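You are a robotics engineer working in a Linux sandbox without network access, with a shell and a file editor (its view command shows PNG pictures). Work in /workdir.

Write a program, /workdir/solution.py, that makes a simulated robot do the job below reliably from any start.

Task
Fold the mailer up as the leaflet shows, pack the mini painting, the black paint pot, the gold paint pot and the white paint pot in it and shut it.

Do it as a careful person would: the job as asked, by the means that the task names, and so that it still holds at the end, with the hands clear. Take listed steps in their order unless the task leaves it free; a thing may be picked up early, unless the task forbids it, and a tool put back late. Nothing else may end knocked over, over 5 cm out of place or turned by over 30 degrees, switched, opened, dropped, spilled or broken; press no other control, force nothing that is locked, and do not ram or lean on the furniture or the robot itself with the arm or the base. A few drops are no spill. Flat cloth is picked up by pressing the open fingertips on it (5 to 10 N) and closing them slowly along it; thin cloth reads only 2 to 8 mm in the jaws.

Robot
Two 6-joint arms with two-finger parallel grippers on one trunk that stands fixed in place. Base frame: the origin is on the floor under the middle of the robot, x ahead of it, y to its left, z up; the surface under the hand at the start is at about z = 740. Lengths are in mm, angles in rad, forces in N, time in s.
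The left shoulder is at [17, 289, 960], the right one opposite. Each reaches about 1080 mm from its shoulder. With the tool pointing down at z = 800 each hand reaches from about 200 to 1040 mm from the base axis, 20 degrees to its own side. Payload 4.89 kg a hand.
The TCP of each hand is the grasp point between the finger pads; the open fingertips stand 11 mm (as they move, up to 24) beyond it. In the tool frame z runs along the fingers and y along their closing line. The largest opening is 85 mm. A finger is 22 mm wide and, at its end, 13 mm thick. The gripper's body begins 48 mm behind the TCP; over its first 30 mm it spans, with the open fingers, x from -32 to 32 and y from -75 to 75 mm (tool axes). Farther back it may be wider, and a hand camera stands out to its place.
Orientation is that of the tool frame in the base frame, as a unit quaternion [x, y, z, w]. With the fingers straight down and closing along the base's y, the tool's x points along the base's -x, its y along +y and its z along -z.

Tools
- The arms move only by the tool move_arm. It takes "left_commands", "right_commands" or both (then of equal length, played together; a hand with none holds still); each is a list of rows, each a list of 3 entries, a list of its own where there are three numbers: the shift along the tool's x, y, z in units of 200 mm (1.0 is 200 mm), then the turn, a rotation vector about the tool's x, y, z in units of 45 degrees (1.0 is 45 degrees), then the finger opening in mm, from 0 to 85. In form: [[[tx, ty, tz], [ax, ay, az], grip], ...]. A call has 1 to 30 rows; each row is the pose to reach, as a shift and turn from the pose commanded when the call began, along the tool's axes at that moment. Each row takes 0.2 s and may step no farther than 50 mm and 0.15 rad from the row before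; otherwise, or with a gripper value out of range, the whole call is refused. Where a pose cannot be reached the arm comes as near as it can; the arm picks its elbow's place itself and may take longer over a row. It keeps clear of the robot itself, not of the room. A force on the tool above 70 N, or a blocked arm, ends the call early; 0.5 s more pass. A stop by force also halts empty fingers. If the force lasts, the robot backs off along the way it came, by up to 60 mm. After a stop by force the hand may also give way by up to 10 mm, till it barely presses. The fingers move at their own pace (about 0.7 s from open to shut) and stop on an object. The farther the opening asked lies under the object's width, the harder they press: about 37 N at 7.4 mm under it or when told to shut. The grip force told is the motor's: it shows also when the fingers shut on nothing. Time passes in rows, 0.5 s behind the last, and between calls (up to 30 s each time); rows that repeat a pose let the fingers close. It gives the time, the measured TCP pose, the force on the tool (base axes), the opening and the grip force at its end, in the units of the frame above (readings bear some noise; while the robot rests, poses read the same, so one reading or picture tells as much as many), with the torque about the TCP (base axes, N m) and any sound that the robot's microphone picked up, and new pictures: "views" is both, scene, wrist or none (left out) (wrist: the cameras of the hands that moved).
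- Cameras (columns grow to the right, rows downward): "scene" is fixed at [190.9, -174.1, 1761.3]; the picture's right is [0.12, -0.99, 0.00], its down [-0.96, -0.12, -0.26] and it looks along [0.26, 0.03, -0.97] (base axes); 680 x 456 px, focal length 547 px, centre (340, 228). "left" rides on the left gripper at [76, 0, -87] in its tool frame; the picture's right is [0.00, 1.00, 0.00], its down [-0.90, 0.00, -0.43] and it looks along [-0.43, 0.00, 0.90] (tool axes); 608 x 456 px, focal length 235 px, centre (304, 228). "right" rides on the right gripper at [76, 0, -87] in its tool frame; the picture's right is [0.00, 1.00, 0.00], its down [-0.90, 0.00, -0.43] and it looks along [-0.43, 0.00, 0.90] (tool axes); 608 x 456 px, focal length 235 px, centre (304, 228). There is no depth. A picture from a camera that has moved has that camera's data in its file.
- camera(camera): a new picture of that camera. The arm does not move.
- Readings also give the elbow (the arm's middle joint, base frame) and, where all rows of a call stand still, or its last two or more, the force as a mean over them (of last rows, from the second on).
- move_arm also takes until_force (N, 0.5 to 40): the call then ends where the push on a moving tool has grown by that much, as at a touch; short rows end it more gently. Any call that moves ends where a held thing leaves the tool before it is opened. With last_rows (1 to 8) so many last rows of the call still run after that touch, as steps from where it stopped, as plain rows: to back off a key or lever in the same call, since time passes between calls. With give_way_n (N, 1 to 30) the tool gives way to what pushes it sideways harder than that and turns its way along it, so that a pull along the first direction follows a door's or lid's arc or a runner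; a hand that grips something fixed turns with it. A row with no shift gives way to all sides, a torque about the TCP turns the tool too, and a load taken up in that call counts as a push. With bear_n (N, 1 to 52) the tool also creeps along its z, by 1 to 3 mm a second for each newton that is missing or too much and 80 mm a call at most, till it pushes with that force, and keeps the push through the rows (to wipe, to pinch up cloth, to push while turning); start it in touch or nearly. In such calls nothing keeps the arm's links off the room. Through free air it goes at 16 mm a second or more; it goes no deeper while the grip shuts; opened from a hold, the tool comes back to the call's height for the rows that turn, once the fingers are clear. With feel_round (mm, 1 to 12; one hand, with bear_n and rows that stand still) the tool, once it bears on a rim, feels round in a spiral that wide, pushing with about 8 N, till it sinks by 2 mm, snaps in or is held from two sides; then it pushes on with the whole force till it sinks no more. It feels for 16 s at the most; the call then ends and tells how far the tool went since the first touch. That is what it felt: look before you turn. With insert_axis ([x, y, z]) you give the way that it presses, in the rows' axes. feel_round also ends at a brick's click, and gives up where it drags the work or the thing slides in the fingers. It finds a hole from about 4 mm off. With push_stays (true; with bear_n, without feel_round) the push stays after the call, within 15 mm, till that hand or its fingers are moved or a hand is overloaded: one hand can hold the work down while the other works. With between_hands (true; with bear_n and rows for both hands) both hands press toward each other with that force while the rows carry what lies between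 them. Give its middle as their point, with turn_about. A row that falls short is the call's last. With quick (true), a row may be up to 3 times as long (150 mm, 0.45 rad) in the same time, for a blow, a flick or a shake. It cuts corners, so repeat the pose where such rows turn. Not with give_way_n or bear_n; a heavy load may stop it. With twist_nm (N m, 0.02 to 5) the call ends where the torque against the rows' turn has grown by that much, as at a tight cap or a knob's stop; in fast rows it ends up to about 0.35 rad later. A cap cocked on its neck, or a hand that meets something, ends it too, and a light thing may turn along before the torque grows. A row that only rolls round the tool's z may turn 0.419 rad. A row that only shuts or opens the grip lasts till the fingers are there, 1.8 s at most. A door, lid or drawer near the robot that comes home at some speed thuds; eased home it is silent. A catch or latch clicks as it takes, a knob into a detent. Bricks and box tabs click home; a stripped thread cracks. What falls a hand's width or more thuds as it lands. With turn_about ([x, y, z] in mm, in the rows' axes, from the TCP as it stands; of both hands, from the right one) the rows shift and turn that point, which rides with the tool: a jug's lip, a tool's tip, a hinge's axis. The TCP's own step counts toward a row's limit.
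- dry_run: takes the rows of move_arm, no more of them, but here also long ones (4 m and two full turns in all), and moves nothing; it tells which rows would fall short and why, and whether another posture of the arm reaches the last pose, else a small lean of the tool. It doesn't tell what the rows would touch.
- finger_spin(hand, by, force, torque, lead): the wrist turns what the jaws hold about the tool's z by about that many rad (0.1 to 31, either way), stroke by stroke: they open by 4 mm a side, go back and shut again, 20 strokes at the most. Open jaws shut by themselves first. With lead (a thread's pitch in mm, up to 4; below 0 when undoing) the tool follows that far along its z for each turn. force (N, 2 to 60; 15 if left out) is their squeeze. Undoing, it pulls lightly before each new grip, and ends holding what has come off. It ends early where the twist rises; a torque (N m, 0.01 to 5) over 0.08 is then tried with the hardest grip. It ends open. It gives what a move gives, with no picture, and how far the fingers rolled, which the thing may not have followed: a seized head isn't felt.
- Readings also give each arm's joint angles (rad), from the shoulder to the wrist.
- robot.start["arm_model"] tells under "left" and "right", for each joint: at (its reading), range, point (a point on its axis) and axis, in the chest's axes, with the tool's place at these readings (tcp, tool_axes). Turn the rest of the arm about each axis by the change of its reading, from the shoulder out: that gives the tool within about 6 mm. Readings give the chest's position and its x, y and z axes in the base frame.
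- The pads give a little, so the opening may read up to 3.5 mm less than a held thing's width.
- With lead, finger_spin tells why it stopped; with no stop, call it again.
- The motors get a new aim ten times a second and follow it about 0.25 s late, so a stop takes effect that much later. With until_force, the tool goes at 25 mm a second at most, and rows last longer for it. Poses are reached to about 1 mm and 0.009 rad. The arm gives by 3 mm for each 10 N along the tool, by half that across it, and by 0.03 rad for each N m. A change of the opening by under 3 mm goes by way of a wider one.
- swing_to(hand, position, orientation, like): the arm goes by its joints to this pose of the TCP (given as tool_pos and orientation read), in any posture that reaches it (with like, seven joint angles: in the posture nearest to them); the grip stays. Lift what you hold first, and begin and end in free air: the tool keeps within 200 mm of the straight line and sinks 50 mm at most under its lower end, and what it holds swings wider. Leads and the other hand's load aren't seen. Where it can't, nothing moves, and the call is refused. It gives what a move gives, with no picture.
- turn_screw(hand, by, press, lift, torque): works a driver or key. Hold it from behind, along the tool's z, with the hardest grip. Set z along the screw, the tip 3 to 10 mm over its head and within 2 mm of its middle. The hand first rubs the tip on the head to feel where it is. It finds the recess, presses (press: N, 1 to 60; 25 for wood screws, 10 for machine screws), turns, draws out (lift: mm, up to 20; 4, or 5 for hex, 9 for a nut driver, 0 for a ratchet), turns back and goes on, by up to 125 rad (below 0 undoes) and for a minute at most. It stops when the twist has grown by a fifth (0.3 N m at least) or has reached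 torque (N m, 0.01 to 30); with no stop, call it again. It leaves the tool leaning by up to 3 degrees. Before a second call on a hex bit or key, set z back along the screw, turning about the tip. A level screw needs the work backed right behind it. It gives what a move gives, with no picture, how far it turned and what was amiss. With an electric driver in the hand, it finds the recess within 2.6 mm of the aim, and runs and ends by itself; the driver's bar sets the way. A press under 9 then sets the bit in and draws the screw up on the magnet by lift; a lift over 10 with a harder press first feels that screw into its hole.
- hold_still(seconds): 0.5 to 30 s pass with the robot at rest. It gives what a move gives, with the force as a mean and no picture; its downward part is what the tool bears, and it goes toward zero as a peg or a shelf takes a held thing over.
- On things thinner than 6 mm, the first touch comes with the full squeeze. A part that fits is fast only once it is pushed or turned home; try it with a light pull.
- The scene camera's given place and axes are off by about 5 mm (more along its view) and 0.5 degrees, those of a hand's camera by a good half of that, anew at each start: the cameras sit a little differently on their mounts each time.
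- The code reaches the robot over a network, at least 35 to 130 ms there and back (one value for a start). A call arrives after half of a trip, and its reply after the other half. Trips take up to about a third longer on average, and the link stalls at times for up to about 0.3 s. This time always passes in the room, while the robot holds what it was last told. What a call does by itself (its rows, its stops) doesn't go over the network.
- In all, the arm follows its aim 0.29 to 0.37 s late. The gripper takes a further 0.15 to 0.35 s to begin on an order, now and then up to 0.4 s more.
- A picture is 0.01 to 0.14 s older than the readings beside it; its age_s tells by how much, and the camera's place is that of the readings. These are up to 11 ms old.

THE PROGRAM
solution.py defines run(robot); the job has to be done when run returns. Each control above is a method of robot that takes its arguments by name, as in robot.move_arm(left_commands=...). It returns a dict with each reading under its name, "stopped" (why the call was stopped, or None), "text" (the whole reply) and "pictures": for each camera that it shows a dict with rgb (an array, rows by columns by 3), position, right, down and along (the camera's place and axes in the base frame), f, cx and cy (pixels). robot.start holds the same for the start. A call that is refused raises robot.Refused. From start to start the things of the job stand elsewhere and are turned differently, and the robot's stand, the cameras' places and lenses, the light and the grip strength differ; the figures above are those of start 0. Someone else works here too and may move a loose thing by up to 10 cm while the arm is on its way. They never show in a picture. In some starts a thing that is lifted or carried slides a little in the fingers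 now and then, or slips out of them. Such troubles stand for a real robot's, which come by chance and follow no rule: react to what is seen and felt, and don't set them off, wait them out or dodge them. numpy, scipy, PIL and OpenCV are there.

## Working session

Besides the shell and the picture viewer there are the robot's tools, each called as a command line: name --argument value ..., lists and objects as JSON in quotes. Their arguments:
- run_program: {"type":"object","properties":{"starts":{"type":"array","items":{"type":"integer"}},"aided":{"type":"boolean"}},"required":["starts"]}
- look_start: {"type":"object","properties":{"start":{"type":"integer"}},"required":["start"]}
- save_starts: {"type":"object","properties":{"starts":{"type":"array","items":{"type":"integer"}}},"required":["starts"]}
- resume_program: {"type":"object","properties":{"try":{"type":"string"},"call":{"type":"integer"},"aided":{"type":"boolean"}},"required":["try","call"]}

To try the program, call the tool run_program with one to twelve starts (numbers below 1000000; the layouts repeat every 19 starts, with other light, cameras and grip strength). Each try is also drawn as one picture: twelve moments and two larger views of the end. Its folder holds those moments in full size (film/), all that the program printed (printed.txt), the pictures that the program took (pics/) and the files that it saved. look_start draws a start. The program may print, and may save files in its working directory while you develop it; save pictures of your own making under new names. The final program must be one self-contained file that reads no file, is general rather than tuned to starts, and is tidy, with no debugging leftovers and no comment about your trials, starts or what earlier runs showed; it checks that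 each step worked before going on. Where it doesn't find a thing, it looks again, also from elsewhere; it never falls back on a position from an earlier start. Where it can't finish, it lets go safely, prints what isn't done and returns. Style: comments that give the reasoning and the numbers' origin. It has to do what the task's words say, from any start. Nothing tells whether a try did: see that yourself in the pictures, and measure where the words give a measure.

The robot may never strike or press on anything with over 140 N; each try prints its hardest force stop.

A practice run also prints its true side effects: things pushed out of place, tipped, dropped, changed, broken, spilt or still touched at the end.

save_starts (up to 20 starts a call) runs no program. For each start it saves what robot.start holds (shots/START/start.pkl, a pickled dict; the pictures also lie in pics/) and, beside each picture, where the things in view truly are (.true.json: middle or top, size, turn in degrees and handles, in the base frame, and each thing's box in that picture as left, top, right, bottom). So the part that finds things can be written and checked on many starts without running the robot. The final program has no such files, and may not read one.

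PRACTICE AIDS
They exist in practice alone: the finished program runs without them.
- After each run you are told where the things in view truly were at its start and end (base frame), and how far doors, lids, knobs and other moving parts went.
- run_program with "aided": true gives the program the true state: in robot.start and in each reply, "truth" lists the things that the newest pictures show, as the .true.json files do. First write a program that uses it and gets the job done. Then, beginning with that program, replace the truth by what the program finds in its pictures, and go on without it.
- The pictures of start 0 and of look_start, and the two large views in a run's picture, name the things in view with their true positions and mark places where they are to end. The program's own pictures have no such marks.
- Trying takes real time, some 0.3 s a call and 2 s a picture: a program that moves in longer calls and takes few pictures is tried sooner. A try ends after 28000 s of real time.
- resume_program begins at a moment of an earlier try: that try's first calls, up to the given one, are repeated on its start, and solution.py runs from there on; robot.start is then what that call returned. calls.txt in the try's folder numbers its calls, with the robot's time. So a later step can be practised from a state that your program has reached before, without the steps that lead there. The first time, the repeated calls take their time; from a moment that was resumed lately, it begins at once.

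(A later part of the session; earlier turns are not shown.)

View /workdir/tmp/a.png

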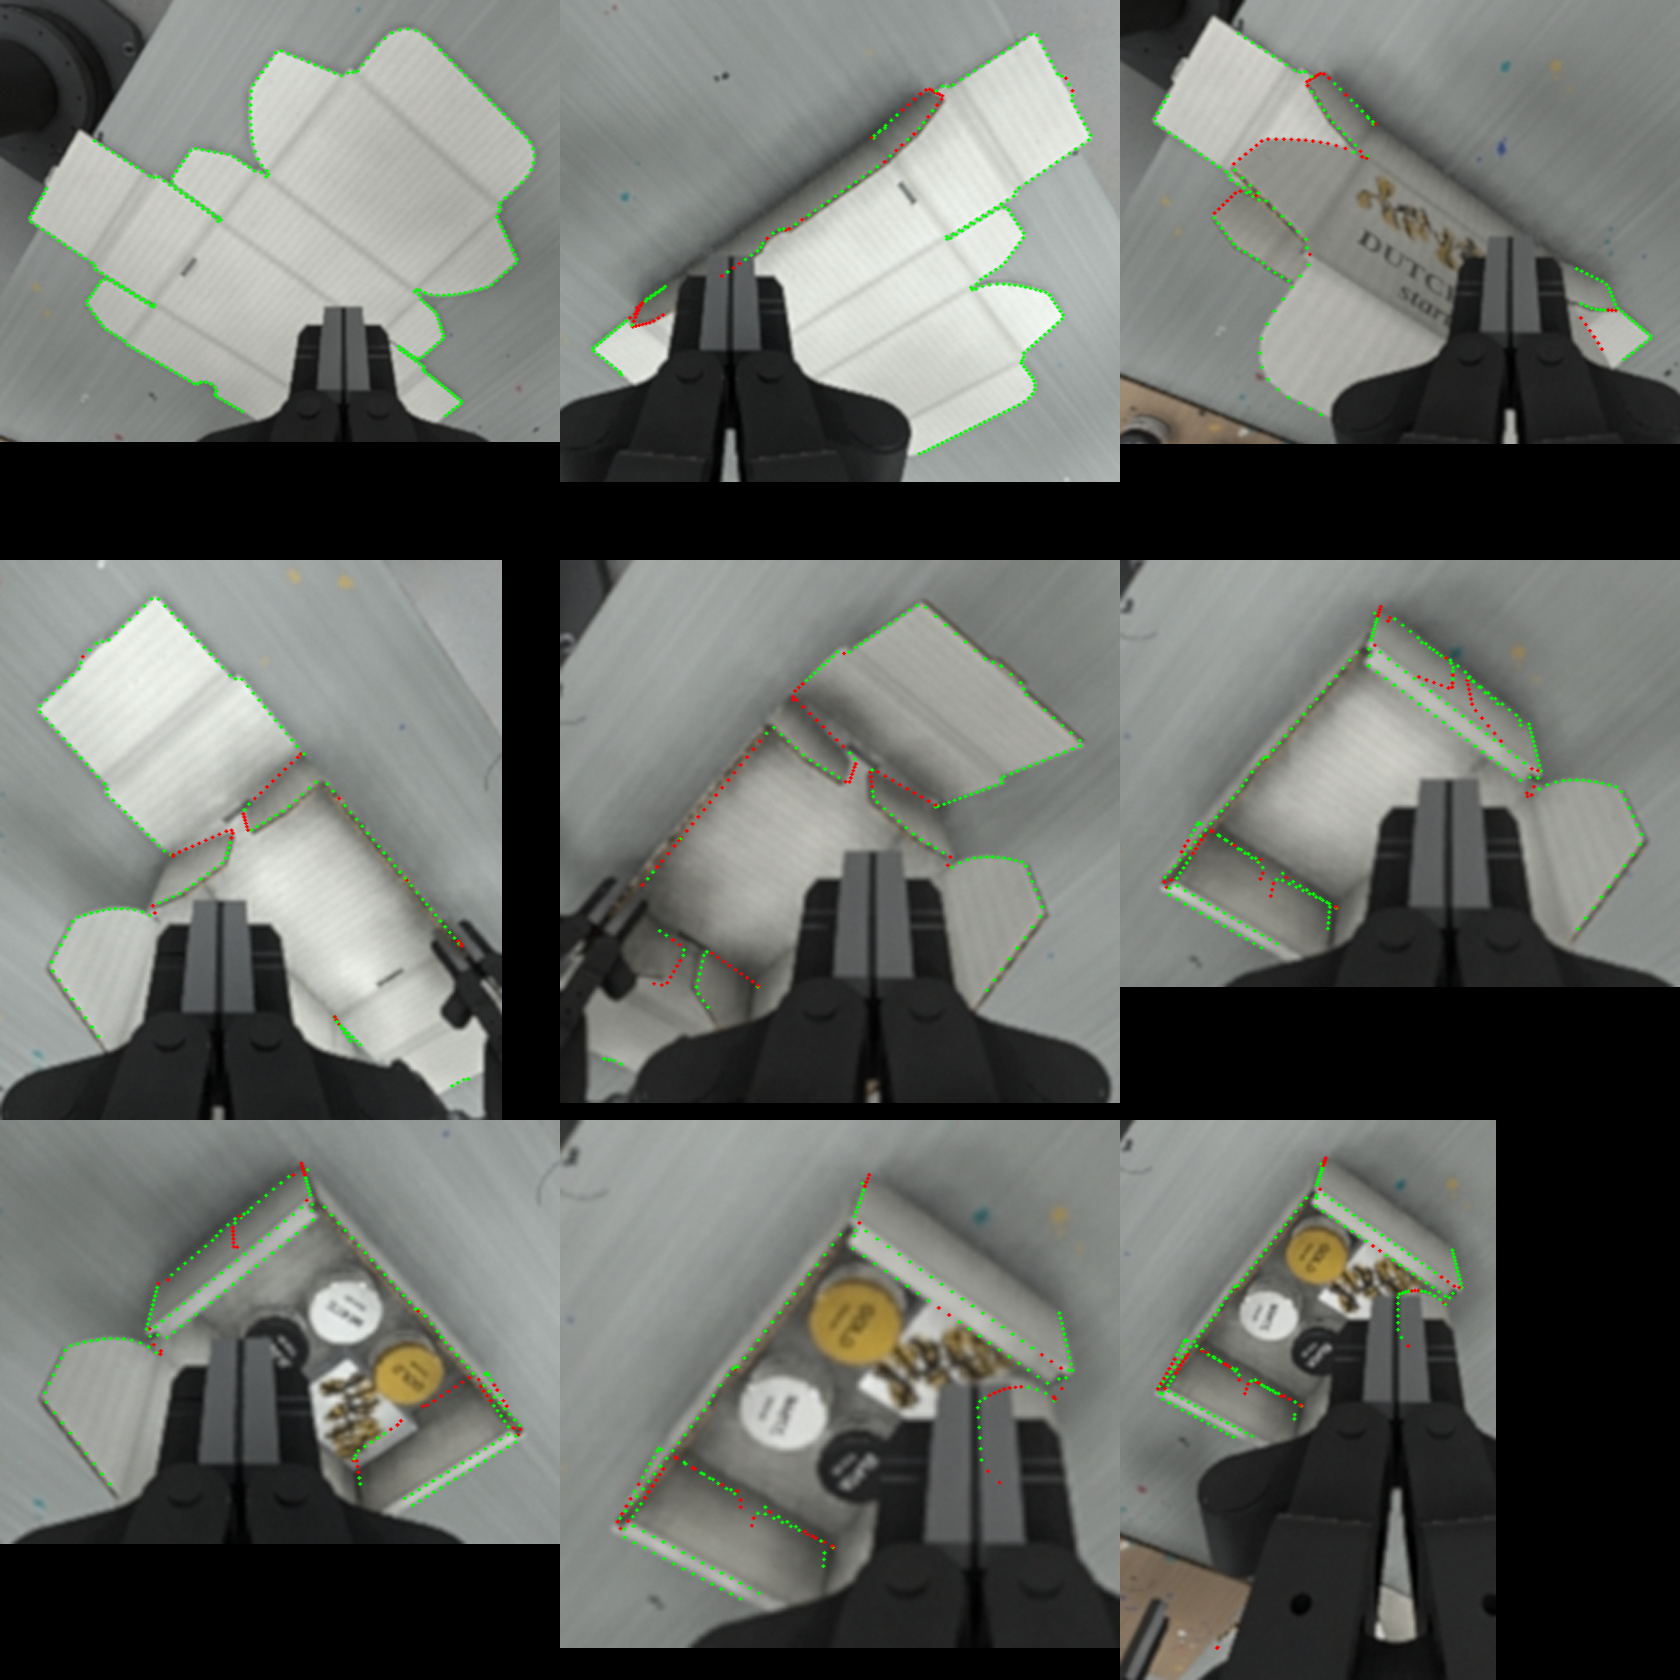

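```bash
cd /workdir; wc -l src/*.py dev/*.py; cat src/a_motion.py; cat src/b_vision.py
```

```text
  222 src/a_motion.py
  258 src/b_vision.py
  134 src/c_handling.py
  210 src/d_fold.py
   97 src/e_pack.py
   76 src/f_shut.py
   89 dev/chk.py
   66 dev/dbg.py
   14 dev/e1.py
   36 dev/e2.py
    8 dev/e3.py
   18 dev/e4.py
   19 dev/e5.py
   17 dev/e6.py
   24 dev/kin.py
   20 dev/lay.py
   95 dev/lib0.py
   30 dev/m1.py
   18 dev/m2.py
   17 dev/m3.py
   14 dev/m4.py
   17 dev/m5.py
    9 dev/m6.py
   28 dev/s1.py
   10 dev/sh.py
   21 dev/util.py
   23 dev/vt.py
 1590 total
import re

import cv2
import numpy as np
from scipy.spatial.transform import Rotation

HANDS = ("left", "right")
UP = np.array([0.0, 0.0, 1.0])
# Fingers straight down, camera on the +x side.
UPRIGHT = np.diag([1.0, -1.0, -1.0])
PAD_HALF_WIDTH = 11.0
PAD_THICKNESS = 8.0


class Trouble(Exception):
    """A step did not work and cannot be mended."""


def cos(deg):
    return np.cos(np.radians(deg))


def sin(deg):
    return np.sin(np.radians(deg))


def heading(deg):
    return np.array([cos(deg), sin(deg), 0.0])


def turn(axis, deg):
    return Rotation.from_rotvec(np.radians(deg) * np.asarray(axis, float)).as_matrix()


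def wrap(deg, period=360.0):
    return (deg + period / 2) % period - period / 2


def aim(camera, lean=0.0, toward=None):
    """Tool axes: camera on the side `camera` (a heading), the hand leaning by `lean` to `toward`."""
    toward = camera if toward is None else toward
    return turn(heading(toward + 90), lean) @ turn(UP, camera) @ UPRIGHT


def tip_reach(gap):
    """How far the fingertips stand beyond the TCP: they ride on 57.5 mm links, 11 mm open to 24 shut."""
    return np.sqrt(57.5 ** 2 - (gap / 2 - 5.7) ** 2) - 33.0


def split(axes):
    """A hand's axes as its lean (a level rotation vector) and its spin from the rest pose (degrees)."""
    body = -axes[:, 2]
    hinge = np.cross(UP, body)
    size = np.linalg.norm(hinge)
    lean = hinge / size * np.arctan2(size, body[2]) if size > 1e-9 else np.zeros(3)
    side = Rotation.from_rotvec(-lean).apply(axes[:, 0])
    return lean, wrap(np.degrees(np.arctan2(side[1], side[0])) - 180)


def blend(first, second, share):
    """Axes between two others. The spin never crosses 180 degrees, where the wrist's range ends."""
    (lean0, spin0), (lean1, spin1) = split(first), split(second)
    lean = Rotation.from_rotvec(lean0 + share * (lean1 - lean0)).as_matrix()
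    return lean @ turn(UP, 180 + spin0 + share * (spin1 - spin0)) @ UPRIGHT


class Pose:
    """A hand's TCP, tool axes and finger opening in the base frame."""

    def __init__(self, at, axes, grip):
        self.at, self.axes, self.grip = np.asarray(at, float), axes, float(grip)

    def shifted(self, by):
        return Pose(self.at + np.asarray(by, float), self.axes, self.grip)

    def raised(self, by):
        return self.shifted(by * UP)

    def swung(self, pivot, axis, deg):
        return Pose(pivot + turn(axis, deg) @ (self.at - pivot), turn(axis, deg) @ self.axes, self.grip)

    def gripping(self, grip):
        return Pose(self.at, self.axes, grip)

    @property
    def tip(self):
        return self.at + self.axes[:, 2] * tip_reach(self.grip)


class Frame:
    """A level frame on the table: origin and yaw (degrees) in the base frame."""

    def __init__(self, origin, yaw):
        self.origin, self.yaw = np.asarray(origin, float), float(yaw)
        self.axes = turn(UP, yaw)

    def world(self, point):
        return self.origin + np.asarray(point, float) @ self.axes.T

    def local(self, point):
        return (np.asarray(point, float) - self.origin) @ self.axes

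    def place(self, pose):
        return Pose(self.world(pose.at), self.axes @ pose.axes, pose.grip)

    def view(self, pose):
        return Pose(self.local(pose.at), self.axes.T @ pose.axes, pose.grip)

    def offset(self, other):
        """How far another frame is from this one: mm and degrees."""
        return np.linalg.norm((other.origin - self.origin)[:2]), abs(wrap(other.yaw - self.yaw))


def tips_at(point, axes, grip=0.0, gap=None, spot=(0.0, 0.0)):
    """The pose that puts the fingertips' middle (or `spot`, tool x and y from it) at `point`."""
    offset = np.array([spot[0], spot[1], tip_reach(grip if gap is None else gap)])
    return Pose(np.asarray(point, float) - axes @ offset, axes, grip)


class Arms:
    """Turns lists of poses into move_arm rows and keeps track of the commanded poses."""

    def __init__(self, robot):
        self.robot = robot
        self.reply = robot.start
        self.sent = {hand: self.measured(hand) for hand in HANDS}
        self.heard = ""

    def gap(self, hand):
        return self.reply[hand + "_finger_gap"]

    def measured(self, hand):
        axes = Rotation.from_quat(self.reply[hand + "_orientation"]).as_matrix()
        return Pose(self.reply[hand + "_tool_pos"], axes, np.clip(self.gap(hand), 0, 85))

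    def force(self, hand):
        return np.array(self.reply.get(hand + "_mean force", self.reply[hand + "_wrist_force"]))

    @staticmethod
    def _steps(start, poses, step):
        """Rows of at most `step` mm and 0.14 rad (the limit is 0.15)."""
        rows = []
        for goal in poses:
            (lean0, spin0), (lean1, spin1) = split(start.axes), split(goal.axes)
            angle = np.hypot(np.linalg.norm(lean1 - lean0), np.radians(spin1 - spin0))
            count = max(1, int(np.ceil(max(np.linalg.norm(goal.at - start.at) / step, angle / 0.13) - 1e-6)))
            for k in range(1, count + 1):
                share = k / count
                rows.append(Pose(start.at + share * (goal.at - start.at),
                                 blend(start.axes, goal.axes, share), goal.grip))
            start = goal
        return rows

    def _commands(self, hand, rows):
        base = self.sent[hand]
        return [[(base.axes.T @ (row.at - base.at) / 200).tolist(),
                 (Rotation.from_matrix(base.axes.T @ row.axes).as_rotvec() / (np.pi / 4)).tolist(),
                 float(np.clip(row.grip, 0, 85))] for row in rows]

    @staticmethod
    def _row(why, count):
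        """The number of the row in which a call stopped."""
        found = re.search(r"row (\d+)", why)
        return min(int(found.group(1)), count) if found else count

    def _after_stop(self, hand, rows, why):
        """The commanded pose that the robot keeps after a call that ended early."""
        now, index = self.measured(hand), self._row(why, len(rows))
        if "row's line" not in why:
            return now.gripping(rows[index - 1].grip)
        first, second = ([self.sent[hand]] + rows)[index - 1:index + 1]
        way = second.at - first.at
        share = (now.at - first.at) @ way / (way @ way) if way @ way > 1e-9 else 0.0
        return Pose(first.at + share * way, blend(first.axes, second.axes, np.clip(share, 0, 1)), second.grip)

    def _plan(self, ways, step, rest):
        plans = {hand: self._steps(self.sent[hand], poses, step) for hand, poses in ways.items()}
        count = max(len(rows) for rows in plans.values()) + rest
        return {hand: rows + rows[-1:] * (count - len(rows)) for hand, rows in plans.items()}

    def move(self, ways, step=45.0, rest=0, carrying=False, **options):
        """Plays {hand: poses} together, then `rest` still rows. Returns why it stopped early, or None."""
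        plans = self._plan(ways, step, rest)
        while all(plans.values()):
            parts = {hand: rows[:30] for hand, rows in plans.items()}
            commands = {hand + "_commands": self._commands(hand, rows) for hand, rows in parts.items()}
            self.reply = self.robot.move_arm(views="none", **commands, **options)
            self.heard += " ".join(line for line in self.reply["text"].splitlines() if "sound" in line)
            why = self.reply["stopped"]
            short = [key for key in self.reply if "out of reach" in key]
            for hand, rows in parts.items():
                if any(key.startswith(hand) for key in short):
                    self.sent[hand] = self.measured(hand).gripping(rows[-1].grip)
                else:
                    self.sent[hand] = self._after_stop(hand, rows, why) if why else rows[-1]
            if short:
                raise Trouble(f"{short[0]}: {self.reply[short[0]]}")
            if not why:
                plans = {hand: rows[30:] for hand, rows in plans.items()}
            elif "passed its limit" in why:
                raise Trouble(why)
            elif "left the tool" in why and not carrying:
                # Open fingers that were pressed on the card read like a grip, so lifting them reads like a loss.
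                done = self._row(why, len(next(iter(parts.values())))) - 1
                plans = self._plan({hand: rows[done:] for hand, rows in plans.items()}, 49.0, 0)
            else:
                return why
        return None

    def go(self, hand, *poses, **options):
        return self.move({hand: poses}, **options)

    def wait(self, seconds):
        self.reply = self.robot.hold_still(seconds=seconds)

    def grip(self, hand, grip):
        return self.go(hand, self.sent[hand].gripping(grip))

    def over(self, hand, goal, height):
        """Poses that take a hand up to where its tips are at `height`, across, and down to `goal`."""
        start = self.sent[hand]
        return [start.raised(max(0.0, height - start.tip[2])), goal.raised(max(0.0, height - goal.tip[2])), goal]


TABLE = 740.0
CARD = 2.8
MID = CARD / 2
WALL_Y, LID_Y, FLAP_Y = 51.4, 106.5, 206.0
WING_X, EAR_X, SIDE_X, TOP_X, INNER_X = 79.5, 87.2, 90.6, 145.8, 152.6


def cut_out():
    """The flat mailer's panels: name -> (parent, a point of the crease, the crease's axis, outline)."""
    def whole(half):
        return half + [(-x, y) for x, y in half[::-1]]
    notch = [(10.5 * sin(a), 10.5 * cos(a) - 106.3) for a in (15, 45, 70, 90)]
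    corner = [(53 + 22 * cos(a), 233.3 + 22 * sin(a)) for a in (0, 30, 60, 90)]
    panels = {"floor": (None, None, None, whole([(SIDE_X, -WALL_Y), (SIDE_X, WALL_Y)])),
              "front": ("floor", (0, -WALL_Y), (-1, 0), whole(notch + [(EAR_X, -106.3), (EAR_X, -WALL_Y)])),
              "back": ("floor", (0, WALL_Y), (1, 0), whole([(EAR_X, WALL_Y), (EAR_X, LID_Y)])),
              "lid": ("back", (0, LID_Y), (1, 0), whole([(WING_X, LID_Y), (WING_X, FLAP_Y)])),
              "flap": ("lid", (0, FLAP_Y), (1, 0), whole([(75, FLAP_Y)] + corner))}
    ear = [(EAR_X, 54.7), (132, 54.7), (135, 58), (135, 88.8), (110, 103), (EAR_X, 104.5)]
    halves = {"front ear": ("front", EAR_X, [(x, -y) for x, y in ear[::-1]]),
              "back ear": ("back", EAR_X, ear),
              "outer": ("floor", SIDE_X, [(SIDE_X, -52.7), (TOP_X, -52.7), (TOP_X, 52.7), (SIDE_X, 52.7)]),
              "top": ("outer", TOP_X, [(TOP_X, -49), (INNER_X, -49), (INNER_X, 49), (TOP_X, 49)]),
              "inner": ("top", INNER_X, [(INNER_X, -49), (205.5, -45.7), (205.5, -9), (208.5, -8), (208.5, 8),
                                         (205.5, 9), (205.5, 45.7), (INNER_X, 49)]),
              "wing": ("lid", WING_X, [(WING_X, 110), (90, 112), (100, 118.5), (110, 129), (118, 140),
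                                       (125.5, 152), (125.5, 184), (WING_X, 200)])}
    for side in (1, -1):
        for name, (parent, crease, outline) in halves.items():
            panels[name, side] = (parent if parent in panels else (parent, side), (side * crease, 0), (0, -side),
                                  [(side * x, y) for x, y in outline[::side]])
    return panels


class Model:
    """The mailer as hinged panels, with points every 5 mm along the panels' edges."""
    CORNER = np.array([-215.0, -115.0])

    def __init__(self):
        self.panels = cut_out()
        self.names = list(self.panels)
        self.parent = np.array([self.names.index(panel[0] or "floor") for panel in self.panels.values()])
        self.chart = np.full((380, 430), -1, np.int32)
        rows = []
        for index, (*_, outline) in enumerate(self.panels.values()):
            outline = np.array(outline, float)
            cv2.fillPoly(self.chart, [np.rint(outline - self.CORNER).astype(np.int32)], index)
            for first, second in zip(outline, np.roll(outline, -1, 0)):
                length = np.linalg.norm(second - first)
                count = max(1, round(length / 5))
                rows += [[index, *(first + (second - first) * (k + 0.5) / count), *((second - first) / length)]
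                         for k in range(count)]
        rows = np.array(rows)
        owner, outward = rows[:, 0].astype(int), rows[:, [4, 3]] * [1, -1]
        beyond = self.panel_at(rows[:, 1:3] + 2 * outward)
        hinged = (beyond >= 0) & ((self.parent[beyond] == owner) | (self.parent[owner] == beyond))
        # A crease shows only as the rim of a face that looks up: the side walls' tops and the shut lid.
        rim = hinged & np.isin(owner, [self.names.index(name) for name in ("lid", ("top", 1), ("top", -1))])
        keep = ~hinged | rim
        self.owner, self.rim = owner[keep], rim[keep]
        self.flat = np.c_[rows[:, 1:3] + RIM * outward * rim[:, None], np.zeros(len(rows))][keep]
        self.outward = np.c_[outward, np.zeros(len(rows))][keep]

    def panel_at(self, points):
        column, row = np.rint(np.nan_to_num(points - self.CORNER).clip(0, [429, 379])).astype(int).T
        return self.chart[row, column]

    def family(self, name):
        """Which of the edge points move with this crease."""
        members = {self.names.index(name)}
        for index, parent in enumerate(self.parent):
            if index and parent in members:
                members.add(index)
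        return np.isin(self.owner, list(members))

    def shape(self, state):
        """Each panel's turn and shift from the flat chart to the base frame. State: x, y, yaw and the creases."""
        turns, shifts = [turn(UP, state[2])], [np.array([state[0], state[1], TABLE + MID])]
        for angle, parent, (_, point, axis, _) in zip(state[3:], self.parent[1:], list(self.panels.values())[1:]):
            fold, point = turn([*axis, 0], angle), np.array([*point, 0.0])
            turns.append(turns[parent] @ fold)
            shifts.append(shifts[parent] + turns[parent] @ (point - fold @ point))
        return np.array(turns), np.array(shifts)

    def points(self, shape, faces):
        """The edge points on the inner (1) or outer (-1) face."""
        turns, shifts = shape
        return np.einsum("nij,nj->ni", turns[self.owner], self.flat + np.outer(faces, UP) * MID) + shifts[self.owner]

    def seen_from(self, state, eye):
        """For each edge point: its face toward the eye, its place, its edge's outward normal, and whether it shows."""
        turns, shifts = shape = self.shape(state)
        own = turns[self.owner]
        faces = np.sign(np.einsum("ni,ni->n", own[:, :, 2], eye - shifts[self.owner]))
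        points = self.points(shape, faces)
        outward = np.einsum("nij,nj->ni", own, self.outward)
        normal = np.cross(points - eye, np.cross(own[:, :, 2], outward))
        normal *= (np.sign(np.einsum("ni,ni->n", normal, outward)) / np.linalg.norm(normal, axis=1))[:, None]
        shows = ~self.rim | (own[:, 2, 2] < -0.9)
        for index, (panel_turn, shift) in enumerate(zip(turns, shifts)):
            start, end = (eye - shift) @ panel_turn, (points - shift) @ panel_turn
            crosses = (start[2] * end[:, 2] < 0) & (self.owner != index)
            share = start[2] / np.where(crosses, start[2] - end[:, 2], 1.0)
            shows &= ~(crosses & (self.panel_at((start + share[:, None] * (end - start))[:, :2]) == index))
        return faces, points, normal, shows


RIM = 0.7
MODEL = Model()
CREASES = MODEL.names[1:]


class View:
    """A picture with its camera's place. `mount` corrects that place: a shift (mm) and a turn (degrees)."""

    def __init__(self, camera, picture, mount):
        self.camera, self.picture, self.rgb = camera, picture, np.asarray(picture["rgb"], np.float32)
        self.remount(mount)
        grey = cv2.GaussianBlur(self.rgb.mean(axis=2), (0, 0), 0.7)
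        # Steps are taken in the logarithm, which light and exposure do not change.
        self.level = np.log(grey + 10)
        self.white = np.percentile(grey, 85)
        dark = cv2.erode((grey < 0.36 * self.white).astype(np.uint8), np.ones((5, 5)))
        self.free = 1 - cv2.dilate(dark, np.ones((15, 15))).astype(np.float32)

    def remount(self, mount):
        axes = np.array([self.picture[key] for key in ("right", "down", "along")], float)
        self.eye = np.array(self.picture["position"], float) + mount[:3] @ axes
        self.axes = Rotation.from_rotvec(np.radians(mount[3:])).as_matrix() @ axes

    def pixels(self, points):
        ray = (points - self.eye) @ self.axes.T
        centre = np.array([self.picture["cx"], self.picture["cy"]]) - 0.5
        return centre + self.picture["f"] * ray[..., :2] / np.maximum(ray[..., 2:], 1e-3)

    @staticmethod
    def sample(image, pixels):
        pixels = np.clip(pixels, -99, 9999).astype(np.float32)
        return cv2.remap(image, pixels[..., 0], pixels[..., 1], cv2.INTER_LINEAR)

    def usable(self, pixels):
        """Which pixels are in the picture and not on a gripper, which is black."""
        inside = np.all((pixels > 5) & (pixels < np.array(self.level.shape[::-1]) - 6), axis=-1)
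        return inside & (self.sample(self.free, pixels[None])[0] > 0.5)

    def steps(self, pixels, normals, reach):
        """Where along each normal (px) the picture turns darker, and how clearly (0 to 1)."""
        offsets = np.arange(-reach - 1, reach + 1.01, 0.5)
        middle, along = pixels[:, None] + offsets[:, None] * normals[:, None], normals[:, None, ::-1] * [1, -1]
        profile = np.mean([self.sample(self.level, middle + k * along) for k in (-1.2, 0, 1.2)], axis=0)
        drop, offsets = profile[:, :-2] - profile[:, 2:], offsets[1:-1]
        before, peak, after = drop[:, :-2], drop[:, 1:-1], drop[:, 2:]
        clarity = np.clip((peak - 0.012) / 0.03, 0, 1) * (peak >= before) * (peak > after)
        merit = (clarity + clarity * np.minimum(peak, 0.15) * 5) * np.exp(-0.5 * (offsets[1:-1] / reach) ** 2)
        best = np.arange(len(pixels)), merit.argmax(axis=1)
        bend = np.maximum(2 * peak[best] - before[best] - after[best], 1e-6)
        return offsets[1:-1][best[1]] + np.clip(0.25 * (after[best] - before[best]) / bend, -0.3, 0.3), clarity[best]

    def edges(self, state, reach):
        """The model's edge points that show, with their faces, normals, pixels, and the steps found near them."""
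        faces, points, normals, shows = MODEL.seen_from(state, self.eye)
        pixels = self.pixels(points)
        normals = (normals @ self.axes.T)[:, :2]
        normals /= np.linalg.norm(normals, axis=1, keepdims=True) + 1e-9
        offsets, clarity = self.steps(pixels, normals, reach)
        return shows & self.usable(pixels), faces, normals, pixels, offsets, clarity

    def plan(self, image, middle, half, height, step):
        """The picture as seen from above on the level plane at `height`: rows along x, columns along y."""
        axis = np.arange(-half, half + step / 2, step)
        grid = np.stack(np.meshgrid(middle[0] + axis, middle[1] + axis, [height], indexing="ij"), -1)[:, :, 0]
        return self.sample(image, self.pixels(grid))


def agreement(views, state, which=True, reach=1.5):
    """How many of the model's edge points show, and how many of them lie on a step in the pictures."""
    shown = found = 0.0
    for view in views:
        shows, *_, clarity = view.edges(state, reach)
        shown, found = shown + np.sum(shows & which), found + clarity[shows & which].sum()
    return shown, found


def refine(views, state, slack, reaches=(7, 5, 3, 2, 2), mounts=None):
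    """Draws the model onto the steps (Gauss-Newton). `slack` is how far each figure may stray from its first value.

    With `mounts`, the cameras' corrections are fitted too, and changed in place.
    """
    cameras, size = list(mounts or ()), len(state)
    first = np.r_[state, np.zeros(6 * len(cameras))]
    slack = np.r_[slack, np.tile([3, 3, 3, 0.3, 0.3, 0.3], len(cameras))]
    values = np.concatenate([state] + [mounts[camera] for camera in cameras])

    def apply(values):
        for k, camera in enumerate(cameras):
            mounts[camera] = values[size + 6 * k:size + 6 * k + 6]
        for view in views if cameras else ():
            view.remount(mounts[view.camera])
        return MODEL.shape(values[:size])
    for reach in reaches:
        apply(values)
        found = [view.edges(values[:size], reach) for view in views]
        errors = np.concatenate([offsets[shows] for shows, *_, offsets, _ in found])
        weights = np.concatenate([clarity[shows] for shows, *_, clarity in found]) / (1 + (3 * errors / reach) ** 2)
        slopes = []
        for change in np.eye(len(values)) * 0.05:
            shape = apply(values + change)
            slopes.append(np.concatenate([
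                np.sum((view.pixels(MODEL.points(shape, faces)) - pixels) * normals, axis=1)[shows] / 0.05
                for view, (shows, faces, normals, pixels, *_) in zip(views, found)]))
        slopes = np.array(slopes)
        values = values + np.linalg.solve(slopes * weights @ slopes.T + np.diag(slack ** -2.0),
                                          slopes @ (weights * errors) + (first - values) / slack ** 2)
    apply(values)
    return values[:size]


def scan(views, state, crease):
    """The state with the crease at the angle that the pictures support best."""
    index, moving = 3 + CREASES.index(crease), MODEL.family(crease)

    def merit(angle):
        shown, found = agreement(views, np.r_[state[:index], angle, state[index + 1:]], moving)
        return found - 0.4 * shown
    return np.r_[state[:index], max(np.arange(-12.0, 112, 2), key=merit), state[index + 1:]]


def search(views, state, far, spin, count=4):
    """The likeliest places of the mailer within `far` mm and `spin` degrees, from views of the table's plane."""
    step, half = 2.0, far + 330.0
    shifts = np.arange(-far, far + 1, 5.0)
    yaws = state[2] + np.arange(-spin, spin + 1, 3.0)
    merit = np.zeros((len(yaws), len(shifts), len(shifts)), np.float32)
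    for view in views:
        level = cv2.GaussianBlur(view.plan(view.level, state, half, TABLE, step), (0, 0), 0.7)
        known = cv2.erode(view.plan(view.free, state, half, TABLE, step), np.ones((5, 5))) > 0.9
        along_x, along_y = np.gradient(level)
        maps = []
        for way in range(0, 360, 30):
            drop, across = -along_x * cos(way) - along_y * sin(way), along_x * sin(way) - along_y * cos(way)
            clarity = np.clip((drop - 1.5 * np.abs(across) - 0.01) / 0.02, 0, 1) * known
            maps.append(np.where(known, cv2.blur(cv2.dilate(clarity, np.ones((4, 4))), (3, 3)) - 0.35, 0))
        for k, yaw in enumerate(yaws):
            _, points, normals, shows = MODEL.seen_from(np.r_[state[:2], yaw, state[3:]], view.eye)
            chosen = np.flatnonzero(shows & (points[:, 2] < TABLE + 65))[::2]
            for point, normal in zip(points[chosen], normals[chosen]):
                scale = (view.eye[2] - TABLE) / (view.eye[2] - point[2])
                spots = (view.eye + scale * (point - view.eye))[:2, None] - state[:2, None] + scale * shifts
                rows, columns = np.rint((spots + half) / step).astype(int).clip(0, len(level) - 1)
                merit[k] += maps[round(np.degrees(np.arctan2(normal[1], normal[0])) / 30) % 12][rows][:, columns]
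    places = []
    for _ in range(count):
        k, row, column = np.unravel_index(merit.argmax(), merit.shape)
        places.append(np.r_[state[0] + shifts[row], state[1] + shifts[column], yaws[k], state[3:]])
        merit[max(k - 2, 0):k + 3, max(row - 2, 0):row + 3, max(column - 2, 0):column + 3] = -np.inf
    return places
```

```bash
cd /workdir; cat src/c_handling.py; cat src/d_fold.py
```

```text
WALL_H, FLAP_LEN, SIDE_LEN = 55.5, 48.0, 114.6
HAND_OF = {1: "right", -1: "left"}
SIDE_OF = {"right": 1, "left": -1}
CLEAR = 221.0
TRIES = 3


def mirror(side, deg):
    """A heading meant for the mailer's right side (side 1), as it is on the given side."""
    return deg if side > 0 else 180 - deg


class Handling:
    def __init__(self, robot):
        self.arms = Arms(robot)
        self.table = 740.0
        self.box = None
        self.folds = {}

    def move(self, ways, **options):
        return self.arms.move({hand: [self.box.place(pose) for pose in poses] for hand, poses in ways.items()}, **options)

    def go(self, hand, *poses, **options):
        return self.move({hand: poses}, **options)

    def pose_of(self, hand):
        return self.box.view(self.arms.sent[hand])

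    def force(self, hand):
        return self.arms.force(hand) @ self.box.axes

    def bring(self, height, **goals):
        """Takes hands to their goals: up to `height` (or as high as they are), across and down."""
        ways = {}
        for hand, goal in goals.items():
            level = max(height, min(CLEAR, self.pose_of(hand).tip[2]))
            ways[hand] = self.arms.over(hand, self.box.place(goal), self.table + level)
        self.arms.move(ways, rest=1)

    def lookout(self, hand, aside=140.0):
        side = SIDE_OF[hand]
        return self.box.view(tips_at(self.box.origin + [-40, -side * aside, CLEAR], aim(180 + side * 50)))

    def look(self, *hands, unsure=()):
        self.bring(CLEAR, **{hand: self.lookout(hand) for hand in hands})
        if self.see(unsure) is None:
            raise Trouble("the mailer is lost")

    def arrive(self, height, **goals):
        for _ in range(TRIES + 1):
            self.bring(height, **{hand: goal.raised(max(0.0, height - goal.tip[2])) for hand, goal in goals.items()})
            moved = self.see()
            if moved is None:
                self.look(*goals)
            elif moved < 8:
                self.move({hand: [goal] for hand, goal in goals.items()}, rest=1)
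                return
        raise Trouble("the mailer does not stay in its place")

    def press(self, hand, touch, newtons, brace=(0.0, 0.0)):
        """Presses on the card and leans `brace` (N, the mailer's axes) against the other hand's push to come."""
        arms, wanted = self.arms, newtons * UP - [*brace, 0.0]
        self.go(hand, touch.raised(-newtons / 3.4), step=8, rest=2)
        for _ in range(4):
            force = self.force(hand)
            if np.abs(force - wanted).max() < 3.5:
                return
            sunk = max(1.0, arms.measured(hand).at[2] - arms.sent[hand].at[2])
            stiffness = np.array([3.0, 3.0, np.clip(force[2] / sunk, 2.0, 3.5)])
            self.go(hand, self.pose_of(hand).shifted(np.clip((force - wanted) / stiffness, -9, 9)), step=8, rest=2)
        if self.force(hand)[2] < 0.7 * newtons:
            raise Trouble("the mailer is not under the holding hand")

    def let_go(self, hand, grip=30):
        self.arms.grip(hand, grip)
        pose = self.pose_of(hand)
        self.go(hand, pose.shifted(-60 * pose.axes[:, 2]), step=25)

    def survey(self):
        arms = self.arms
        arms.move({"left": [Pose([520, 300, 1040], aim(110), 0)], "right": [Pose([520, -200, 1040], aim(250), 0)]}, rest=1)
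        edge = self.first_sight()
        x = max(550.0, edge + 175)
        self.flat_place = Frame([x, min(280.0, np.sqrt(860 ** 2 - (x - 17) ** 2) - 267), self.table], 0)
        x = max(500.0, edge + 100)
        self.work_place = Frame([x, min(310.0, np.sqrt(885 ** 2 - (x - 17) ** 2) - 289), self.table], -90)

    def route(self, goal):
        """The mailer's frames on its way to `goal`: away from the leaflet and the goods, round, and on."""
        start, spin = self.box, wrap(goal.yaw - self.box.yaw)
        if abs(spin) < 25:
            return [Frame(goal.origin, start.yaw + spin)]
        room = [min(start.origin[0], self.flat_place.origin[0] - 50), max(start.origin[1], 320.0), self.table]
        turns = np.linspace(0, spin, 2 + int(abs(spin) / 15))
        return [Frame(room, start.yaw + part) for part in turns] + [Frame(goal.origin, start.yaw + spin)]

    def drag(self, goal):
        side = 180 - wrap(goal.yaw - self.box.yaw) / 2 - self.box.yaw
        touch = tips_at([0, 0, CARD], aim(side), 85)
        self.arrive(130, left=touch.raised(15))
        if not self.go("left", touch.raised(-15), step=3, until_force=4):
            raise Trouble("the table is not where it was seen")
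        touch = self.pose_of("left")
        self.press("left", touch.raised(1), 14)
        held, way = self.pose_of("left"), self.route(goal)
        self.arms.go("left", *[frame.place(held) for frame in way], step=25, rest=2)
        self.box = way[-1]
        self.go("left", touch.raised(20), step=12)

    @staticmethod
    def on_front(side, angle, grip=0.0, lean=15.0):
        """The pose that grips the front wall toward one end, with the wall at `angle`."""
        axes = turn([1, 0, 0], 90 - angle) @ aim(mirror(side, 0), lean)
        return tips_at([side * 55, -WALL_Y - 22 * cos(angle), MID + 22 * sin(angle)], axes, grip, gap=CARD)

    def take_front(self, side):
        hand, grasp = HAND_OF[side], self.on_front(side, self.folds["front"], 36)
        above = grasp.shifted(-50 * grasp.axes[:, 2])
        self.arrive(100, **{hand: above.shifted([side * 55, -20, 28])})
        self.go(hand, above, rest=1)
        self.go(hand, grasp, step=20, rest=1)
        self.arms.grip(hand, 0)
        if not 1.2 < self.arms.gap(hand) < 5:
            raise Trouble("the front wall is not in the fingers")

    def carry(self, goal):
        """Slides the mailer by its front wall; the left hand keeps its hold."""
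        self.bring(CLEAR, right=self.lookout("right", 330))
        self.take_front(-1)
        held, way = self.pose_of("left"), self.route(goal)
        self.arms.go("left", *[frame.place(held) for frame in way], step=30, rest=2, carrying=True)
        self.box = way[-1]


def holder(x, y, toward, lean, grip=0.0):
    """The pose, leaning over its camera, whose fingertips' lowest edge just touches the card at x, y."""
    return tips_at([x, y, CARD], aim(toward, lean), grip, spot=(PAD_HALF_WIDTH, 0.0))


class Crease:
    """Poses of the shut fingers outside a crease at `hinge`, whose panel points to the heading `out`."""

    def __init__(self, hinge, out):
        self.hinge, self.out = np.array([*hinge, 0.0]), out

    def __call__(self, u, z, lean=0.0):
        """Their inner tip edge is u from the crease and z above the table."""
        return tips_at(self.hinge + u * heading(self.out) + z * UP, aim(self.out, lean), spot=(-PAD_HALF_WIDTH, 0.0))

    def behind(self, angle, r, lean=0.0):
        return self(r * cos(angle) + MID * sin(angle), MID + r * sin(angle) - MID * cos(angle), lean)

    def rising(self, length):
        return [self((length - 4) * cos(a) + MID * sin(a), max(3.0, length * sin(a) - 11)) for a in range(14, 87, 6)]


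class Folding(Handling):
    def lay_out(self):
        for _ in range(TRIES):
            self.drag(self.flat_place)
            self.look("left", "right")
            if np.all(np.less(self.box.offset(self.flat_place), (20, 6))):
                return
            self.bring(CLEAR, right=self.lookout("right", 330))
        raise Trouble("the flat mailer does not slide to its place")

    def calibrate(self):
        for left, right in (((0, 150, 90), (0, -150, 120)), ((0, 150, 240), (0, -150, 270))):
            self.bring(CLEAR, **{hand: tips_at([x, y, CLEAR], aim(camera)) for hand, (x, y, camera) in zip(HANDS, (left, right))})
            self.see()

    def lift_edge(self, hand, at, length, push=17.0):
        r = u = length - push / 2.0
        self.go(hand, at(length + 8, -1.4), step=8, rest=1)
        for _ in range(4):
            self.go(hand, at(u, -1.4), step=5, rest=2)
            force = self.force(hand) @ heading(at.out)
            if abs(force - push) < push / 5:
                break
            u = np.clip(u - np.clip((push - force) / 2.2, -4, 4), r - 7, r + 7)
        shift = u - r
        self.go(hand, *[at(shift + r * cos(a), (r + 2) * sin(a)) for a in (3, 6, 10, 14, 19, 24, 30, 36, 43)], step=length / 7)
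        self.go(hand, at(shift + length * 0.98, length * 0.35), at(shift + length + 3, max(3.0, length * 0.25 - 11)), step=15)

    def raise_front(self):
        touch, at = holder(30, 26, 90, 33), Crease((-28, -WALL_Y), -90)
        self.arrive(100, left=touch.raised(15), right=at(WALL_H + 8, 15))
        self.press("left", touch, 40, (0, -7))
        if self.folds["front"] < 12:
            self.lift_edge("right", at, WALL_H)
        self.go("right", *at.rising(WALL_H), *[at.behind(a, 42) for a in np.linspace(90, 151, 8)], step=9, rest=3)
        self.arms.wait(8)
        self.go("right", *[at.behind(a, 42) for a in (135, 118, 100)], at(22, 45), at(25, 90), step=20)
        self.go("left", touch.raised(30))
        self.folds["front"] = 83
        self.look("left", "right", unsure=["front"])
        return self.folds["front"] > 72

    def raise_flap(self):
        touch, at = holder(0, 135, -90, 33, 85), Crease((0, FLAP_Y), 90)
        self.arrive(100, right=touch.raised(15), left=at(FLAP_LEN + 8, 15))
        self.press("right", touch, 38, (0, 7))
        if self.folds["flap"] < 12:
            self.lift_edge("left", at, FLAP_LEN)
        self.go("left", *at.rising(FLAP_LEN), at.behind(90, 35), at.behind(100, 35), step=9, rest=2)
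        self.go("left", at(56, 35), step=25)
        self.go("right", touch.raised(30))
        self.folds["flap"] = 48
        self.look("left", "right", unsure=["flap"])
        return self.folds["flap"] > 32

    def raise_back(self):
        touch, at, reach = holder(-143, -15, 180, 21), Crease((-55, WALL_Y), 90), FLAP_Y - WALL_Y
        self.arrive(100, right=touch.raised(15), left=at(reach + 50, 18, 15))
        self.press("right", touch, 30)
        if self.folds["back"] < 15:
            def on_flap(a):
                return at((reach + 2) * cos(a) - 17 * sin(a), MID + (reach + 2) * sin(a) + 17 * cos(a), 15)
            self.go("left", on_flap(0), step=10, rest=2)
            self.go("left", *[on_flap(a) for a in range(5, 61, 5)], step=15, rest=2)
            self.go("left", *[on_flap(a) for a in (50, 40, 30)], at(reach + 15, 85, 25), at(reach + 10, 25, 33), step=30)

        def behind(a):
            return at.behind(a, np.interp(a, [75, 115], [135, 44]), np.interp(a, [100, 140], [33, 10]))
        under = [at(reach * cos(a) - 10, MID + reach * sin(a) - 17, 33) for a in range(15, 61, 9)]
        self.go("left", *under, behind(67), behind(75), step=25, rest=2)
        self.go("left", *[behind(a) for a in np.linspace(81, 155, 11)], step=18, rest=3)
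        self.arms.wait(8)
        self.go("left", *[at.behind(a, 44, lean) for a, lean in ((135, 15), (120, 22), (105, 28))],
                at(25, 45, 33), at(100, 80, 20), step=25)
        self.go("right", touch.shifted([-10, 0, 30]), touch.shifted([-20, -100, 100]))
        self.folds.update({"back": 87, "lid": 3, ("back ear", 1): -8, ("back ear", -1): -8})
        self.look("left", "right", unsure=["back"])
        return self.folds["back"] > 80

    def tuck_ear(self, side, end):
        hand = HAND_OF[side]

        def at(angle, off=0.0):
            along, out = heading(mirror(side, -end * angle)), heading(mirror(side, end * (90 - angle)))
            if end > 0:
                axes = aim(mirror(side, -np.clip(angle, 0, 90)), np.interp(angle, [40, 120], [35, 22]))
            else:
                axes = turn([0, side, 0], np.interp(angle, [95, 155], [29, 5])) @ aim(-90, np.interp(angle, [95, 155], [3, 9]))
            half = PAD_HALF_WIDTH * abs(axes[:, 0] @ out) + PAD_THICKNESS * abs(axes[:, 1] @ out)
            radius = np.interp(angle, [40, 80], [41, 35]) if end > 0 else 35
            return tips_at([side * EAR_X, end * WALL_Y, 13 if end > 0 else 25] + radius * along + (MID + half + off) * out, axes)
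        self.bring(90, **{hand: at(-25, 8).shifted([side * 40, 0, 0])})
        self.go(hand, at(-25, 8), *[at(a) for a in range(-20, 171, 10)], step=15, rest=3)
        self.arms.wait(5)
        self.go(hand, *[at(a) for a in (150, 135, 120, 105, 90)], at(85, 12), step=20)

    def tuck_ears(self, side):
        ears = {1: ("back ear", side), -1: ("front ear", side)}
        for end, ear in ears.items():
            if self.folds[ear] < 80:
                self.tuck_ear(side, end)
                self.folds[ear] = 98
        self.look(HAND_OF[side], unsure=ears.values())
        return all(self.folds[ear] >= 80 for ear in ears.values())

    def square_back(self, side):
        hand = HAND_OF[side]

        def at(x, y):
            return tips_at([side * x, y, 110], aim(mirror(side, 0), 8))
        self.bring(110, **{hand: at(190, 110)})
        self.go(hand, at(108, 110))
        self.go(hand, at(108, WALL_Y + PAD_THICKNESS - 2), step=12, rest=2)
        self.go(hand, at(108, 85), at(190, 85))
        self.folds["back"] = 88

    def lift_side(self, side, pivot):
        hand, other = HAND_OF[side], HAND_OF[-side]
        at, held = Crease((side * SIDE_X, -20), mirror(side, 0)), self.pose_of(other)
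        tilt = np.degrees(np.arcsin(38 / (pivot + SIDE_X + SIDE_LEN)))
        self.bring(90, **{hand: at(SIDE_LEN + 15, 15, 33)})
        self.go(other, held.swung(np.array([-side * pivot, 0, 0]), [0, -side, 0], tilt), step=8, rest=1)
        self.go(hand, at(SIDE_LEN - 14, 15, 33), step=15, rest=1)
        under = [at(SIDE_LEN * cos(a) - 10, MID + SIDE_LEN * sin(a) - 17, 33) for a in range(19, 61, 7)]
        self.move({other: [held], hand: under[:1]}, step=6)
        self.go(hand, *under[1:], at.behind(66, 100, 33), at.behind(78, 100, 22), at.behind(90, 100, 10), step=15, rest=3)
        self.go(hand, at.behind(70, 100, 20), at(SIDE_LEN, 85, 20))
        self.folds.update({("outer", side): 42, ("top", side): 1, ("inner", side): 1})
        self.look(hand, unsure=[("outer", side)])
        return self.folds["outer", side] > 28

    def roll_in(self, side):
        hand = HAND_OF[side]

        def pusher(x, z, y=-14.0, gap=43.0):
            """The pose with the inner finger's back at x and its tip at z."""
            return tips_at([side * x, y, z], aim(-90, 12), gap, spot=(0, side * (PAD_THICKNESS + gap / 2)))
        self.bring(140, **{hand: pusher(SIDE_X + SIDE_LEN + 5, 50)})
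        self.go(hand, *[pusher(SIDE_X + SIDE_LEN * cos(a) + MID, SIDE_LEN * sin(a) - 14) for a in range(34, 91, 8)], step=18)
        self.go(hand, *[pusher(EAR_X + 44 * cos(a) + 3 * sin(a), 57 + 44 * sin(a) - 2 * cos(a)) for a in range(100, 181, 10)], step=12)
        self.go(hand, pusher(43, 38, -8), pusher(43, 19, -3), step=8, rest=1)
        for gap, z in ((32, 16), (21, 16), (14, 14), (9, 12)):
            self.go(hand, pusher(SIDE_X + MID + 1 - gap - PAD_THICKNESS, z, -3, gap), rest=1)
        self.go(hand, tips_at([side * EAR_X, -3, 12], aim(-90, 12), 0, gap=9), rest=2)
        self.folds.update({"front": 89, "back": 87})
        self.folds.update({(name, side): 90 for name in ("front ear", "back ear", "outer", "top", "inner")})
        return 7 < self.arms.gap(hand) < 12

    def seat_tabs(self):
        on = {HAND_OF[side]: tips_at([side * 86, -5, TOP], aim(-90, 8), spot=(PAD_HALF_WIDTH, 0.0)) for side in (1, -1)}
        self.arrive(100, **{hand: pose.raised(12) for hand, pose in on.items()})
        self.move({hand: [pose.raised(-8)] for hand, pose in on.items()}, step=6, rest=5)
        self.move({hand: [pose.raised(30)] for hand, pose in on.items()})
        self.look("left", "right")
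        return True

    def fold_tray(self):
        self.survey()
        self.lay_out()
        self.calibrate()
        repeat("the front wall does not stand", self.raise_front)
        repeat("the tuck flap does not bend", self.raise_flap)
        repeat("the back wall does not stand", self.raise_back)
        self.carry(self.work_place)
        self.look("right")
        repeat("the right ears do not stay in", self.tuck_ears, 1)
        self.take_front(1)
        self.let_go("left")
        self.look("left")
        repeat("the left ears do not stay in", self.tuck_ears, -1)
        self.square_back(-1)
        repeat("the left side does not rise", self.lift_side, -1, SIDE_X + SIDE_LEN)
        self.go("right", self.on_front(1, 89))
        repeat("the left inner wall does not go down", self.roll_in, -1)
        self.let_go("right")
        self.look("right")
        repeat("the right side does not rise", self.lift_side, 1, SIDE_X + MID)
        repeat("the right inner wall does not go down", self.roll_in, 1)
        self.let_go("right")
        self.let_go("left")
        repeat("the tabs do not lock", self.seat_tabs)


def repeat(failure, step, *arguments):
    if not any(step(*arguments) for _ in range(TRIES)):
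        raise Trouble(failure)
```

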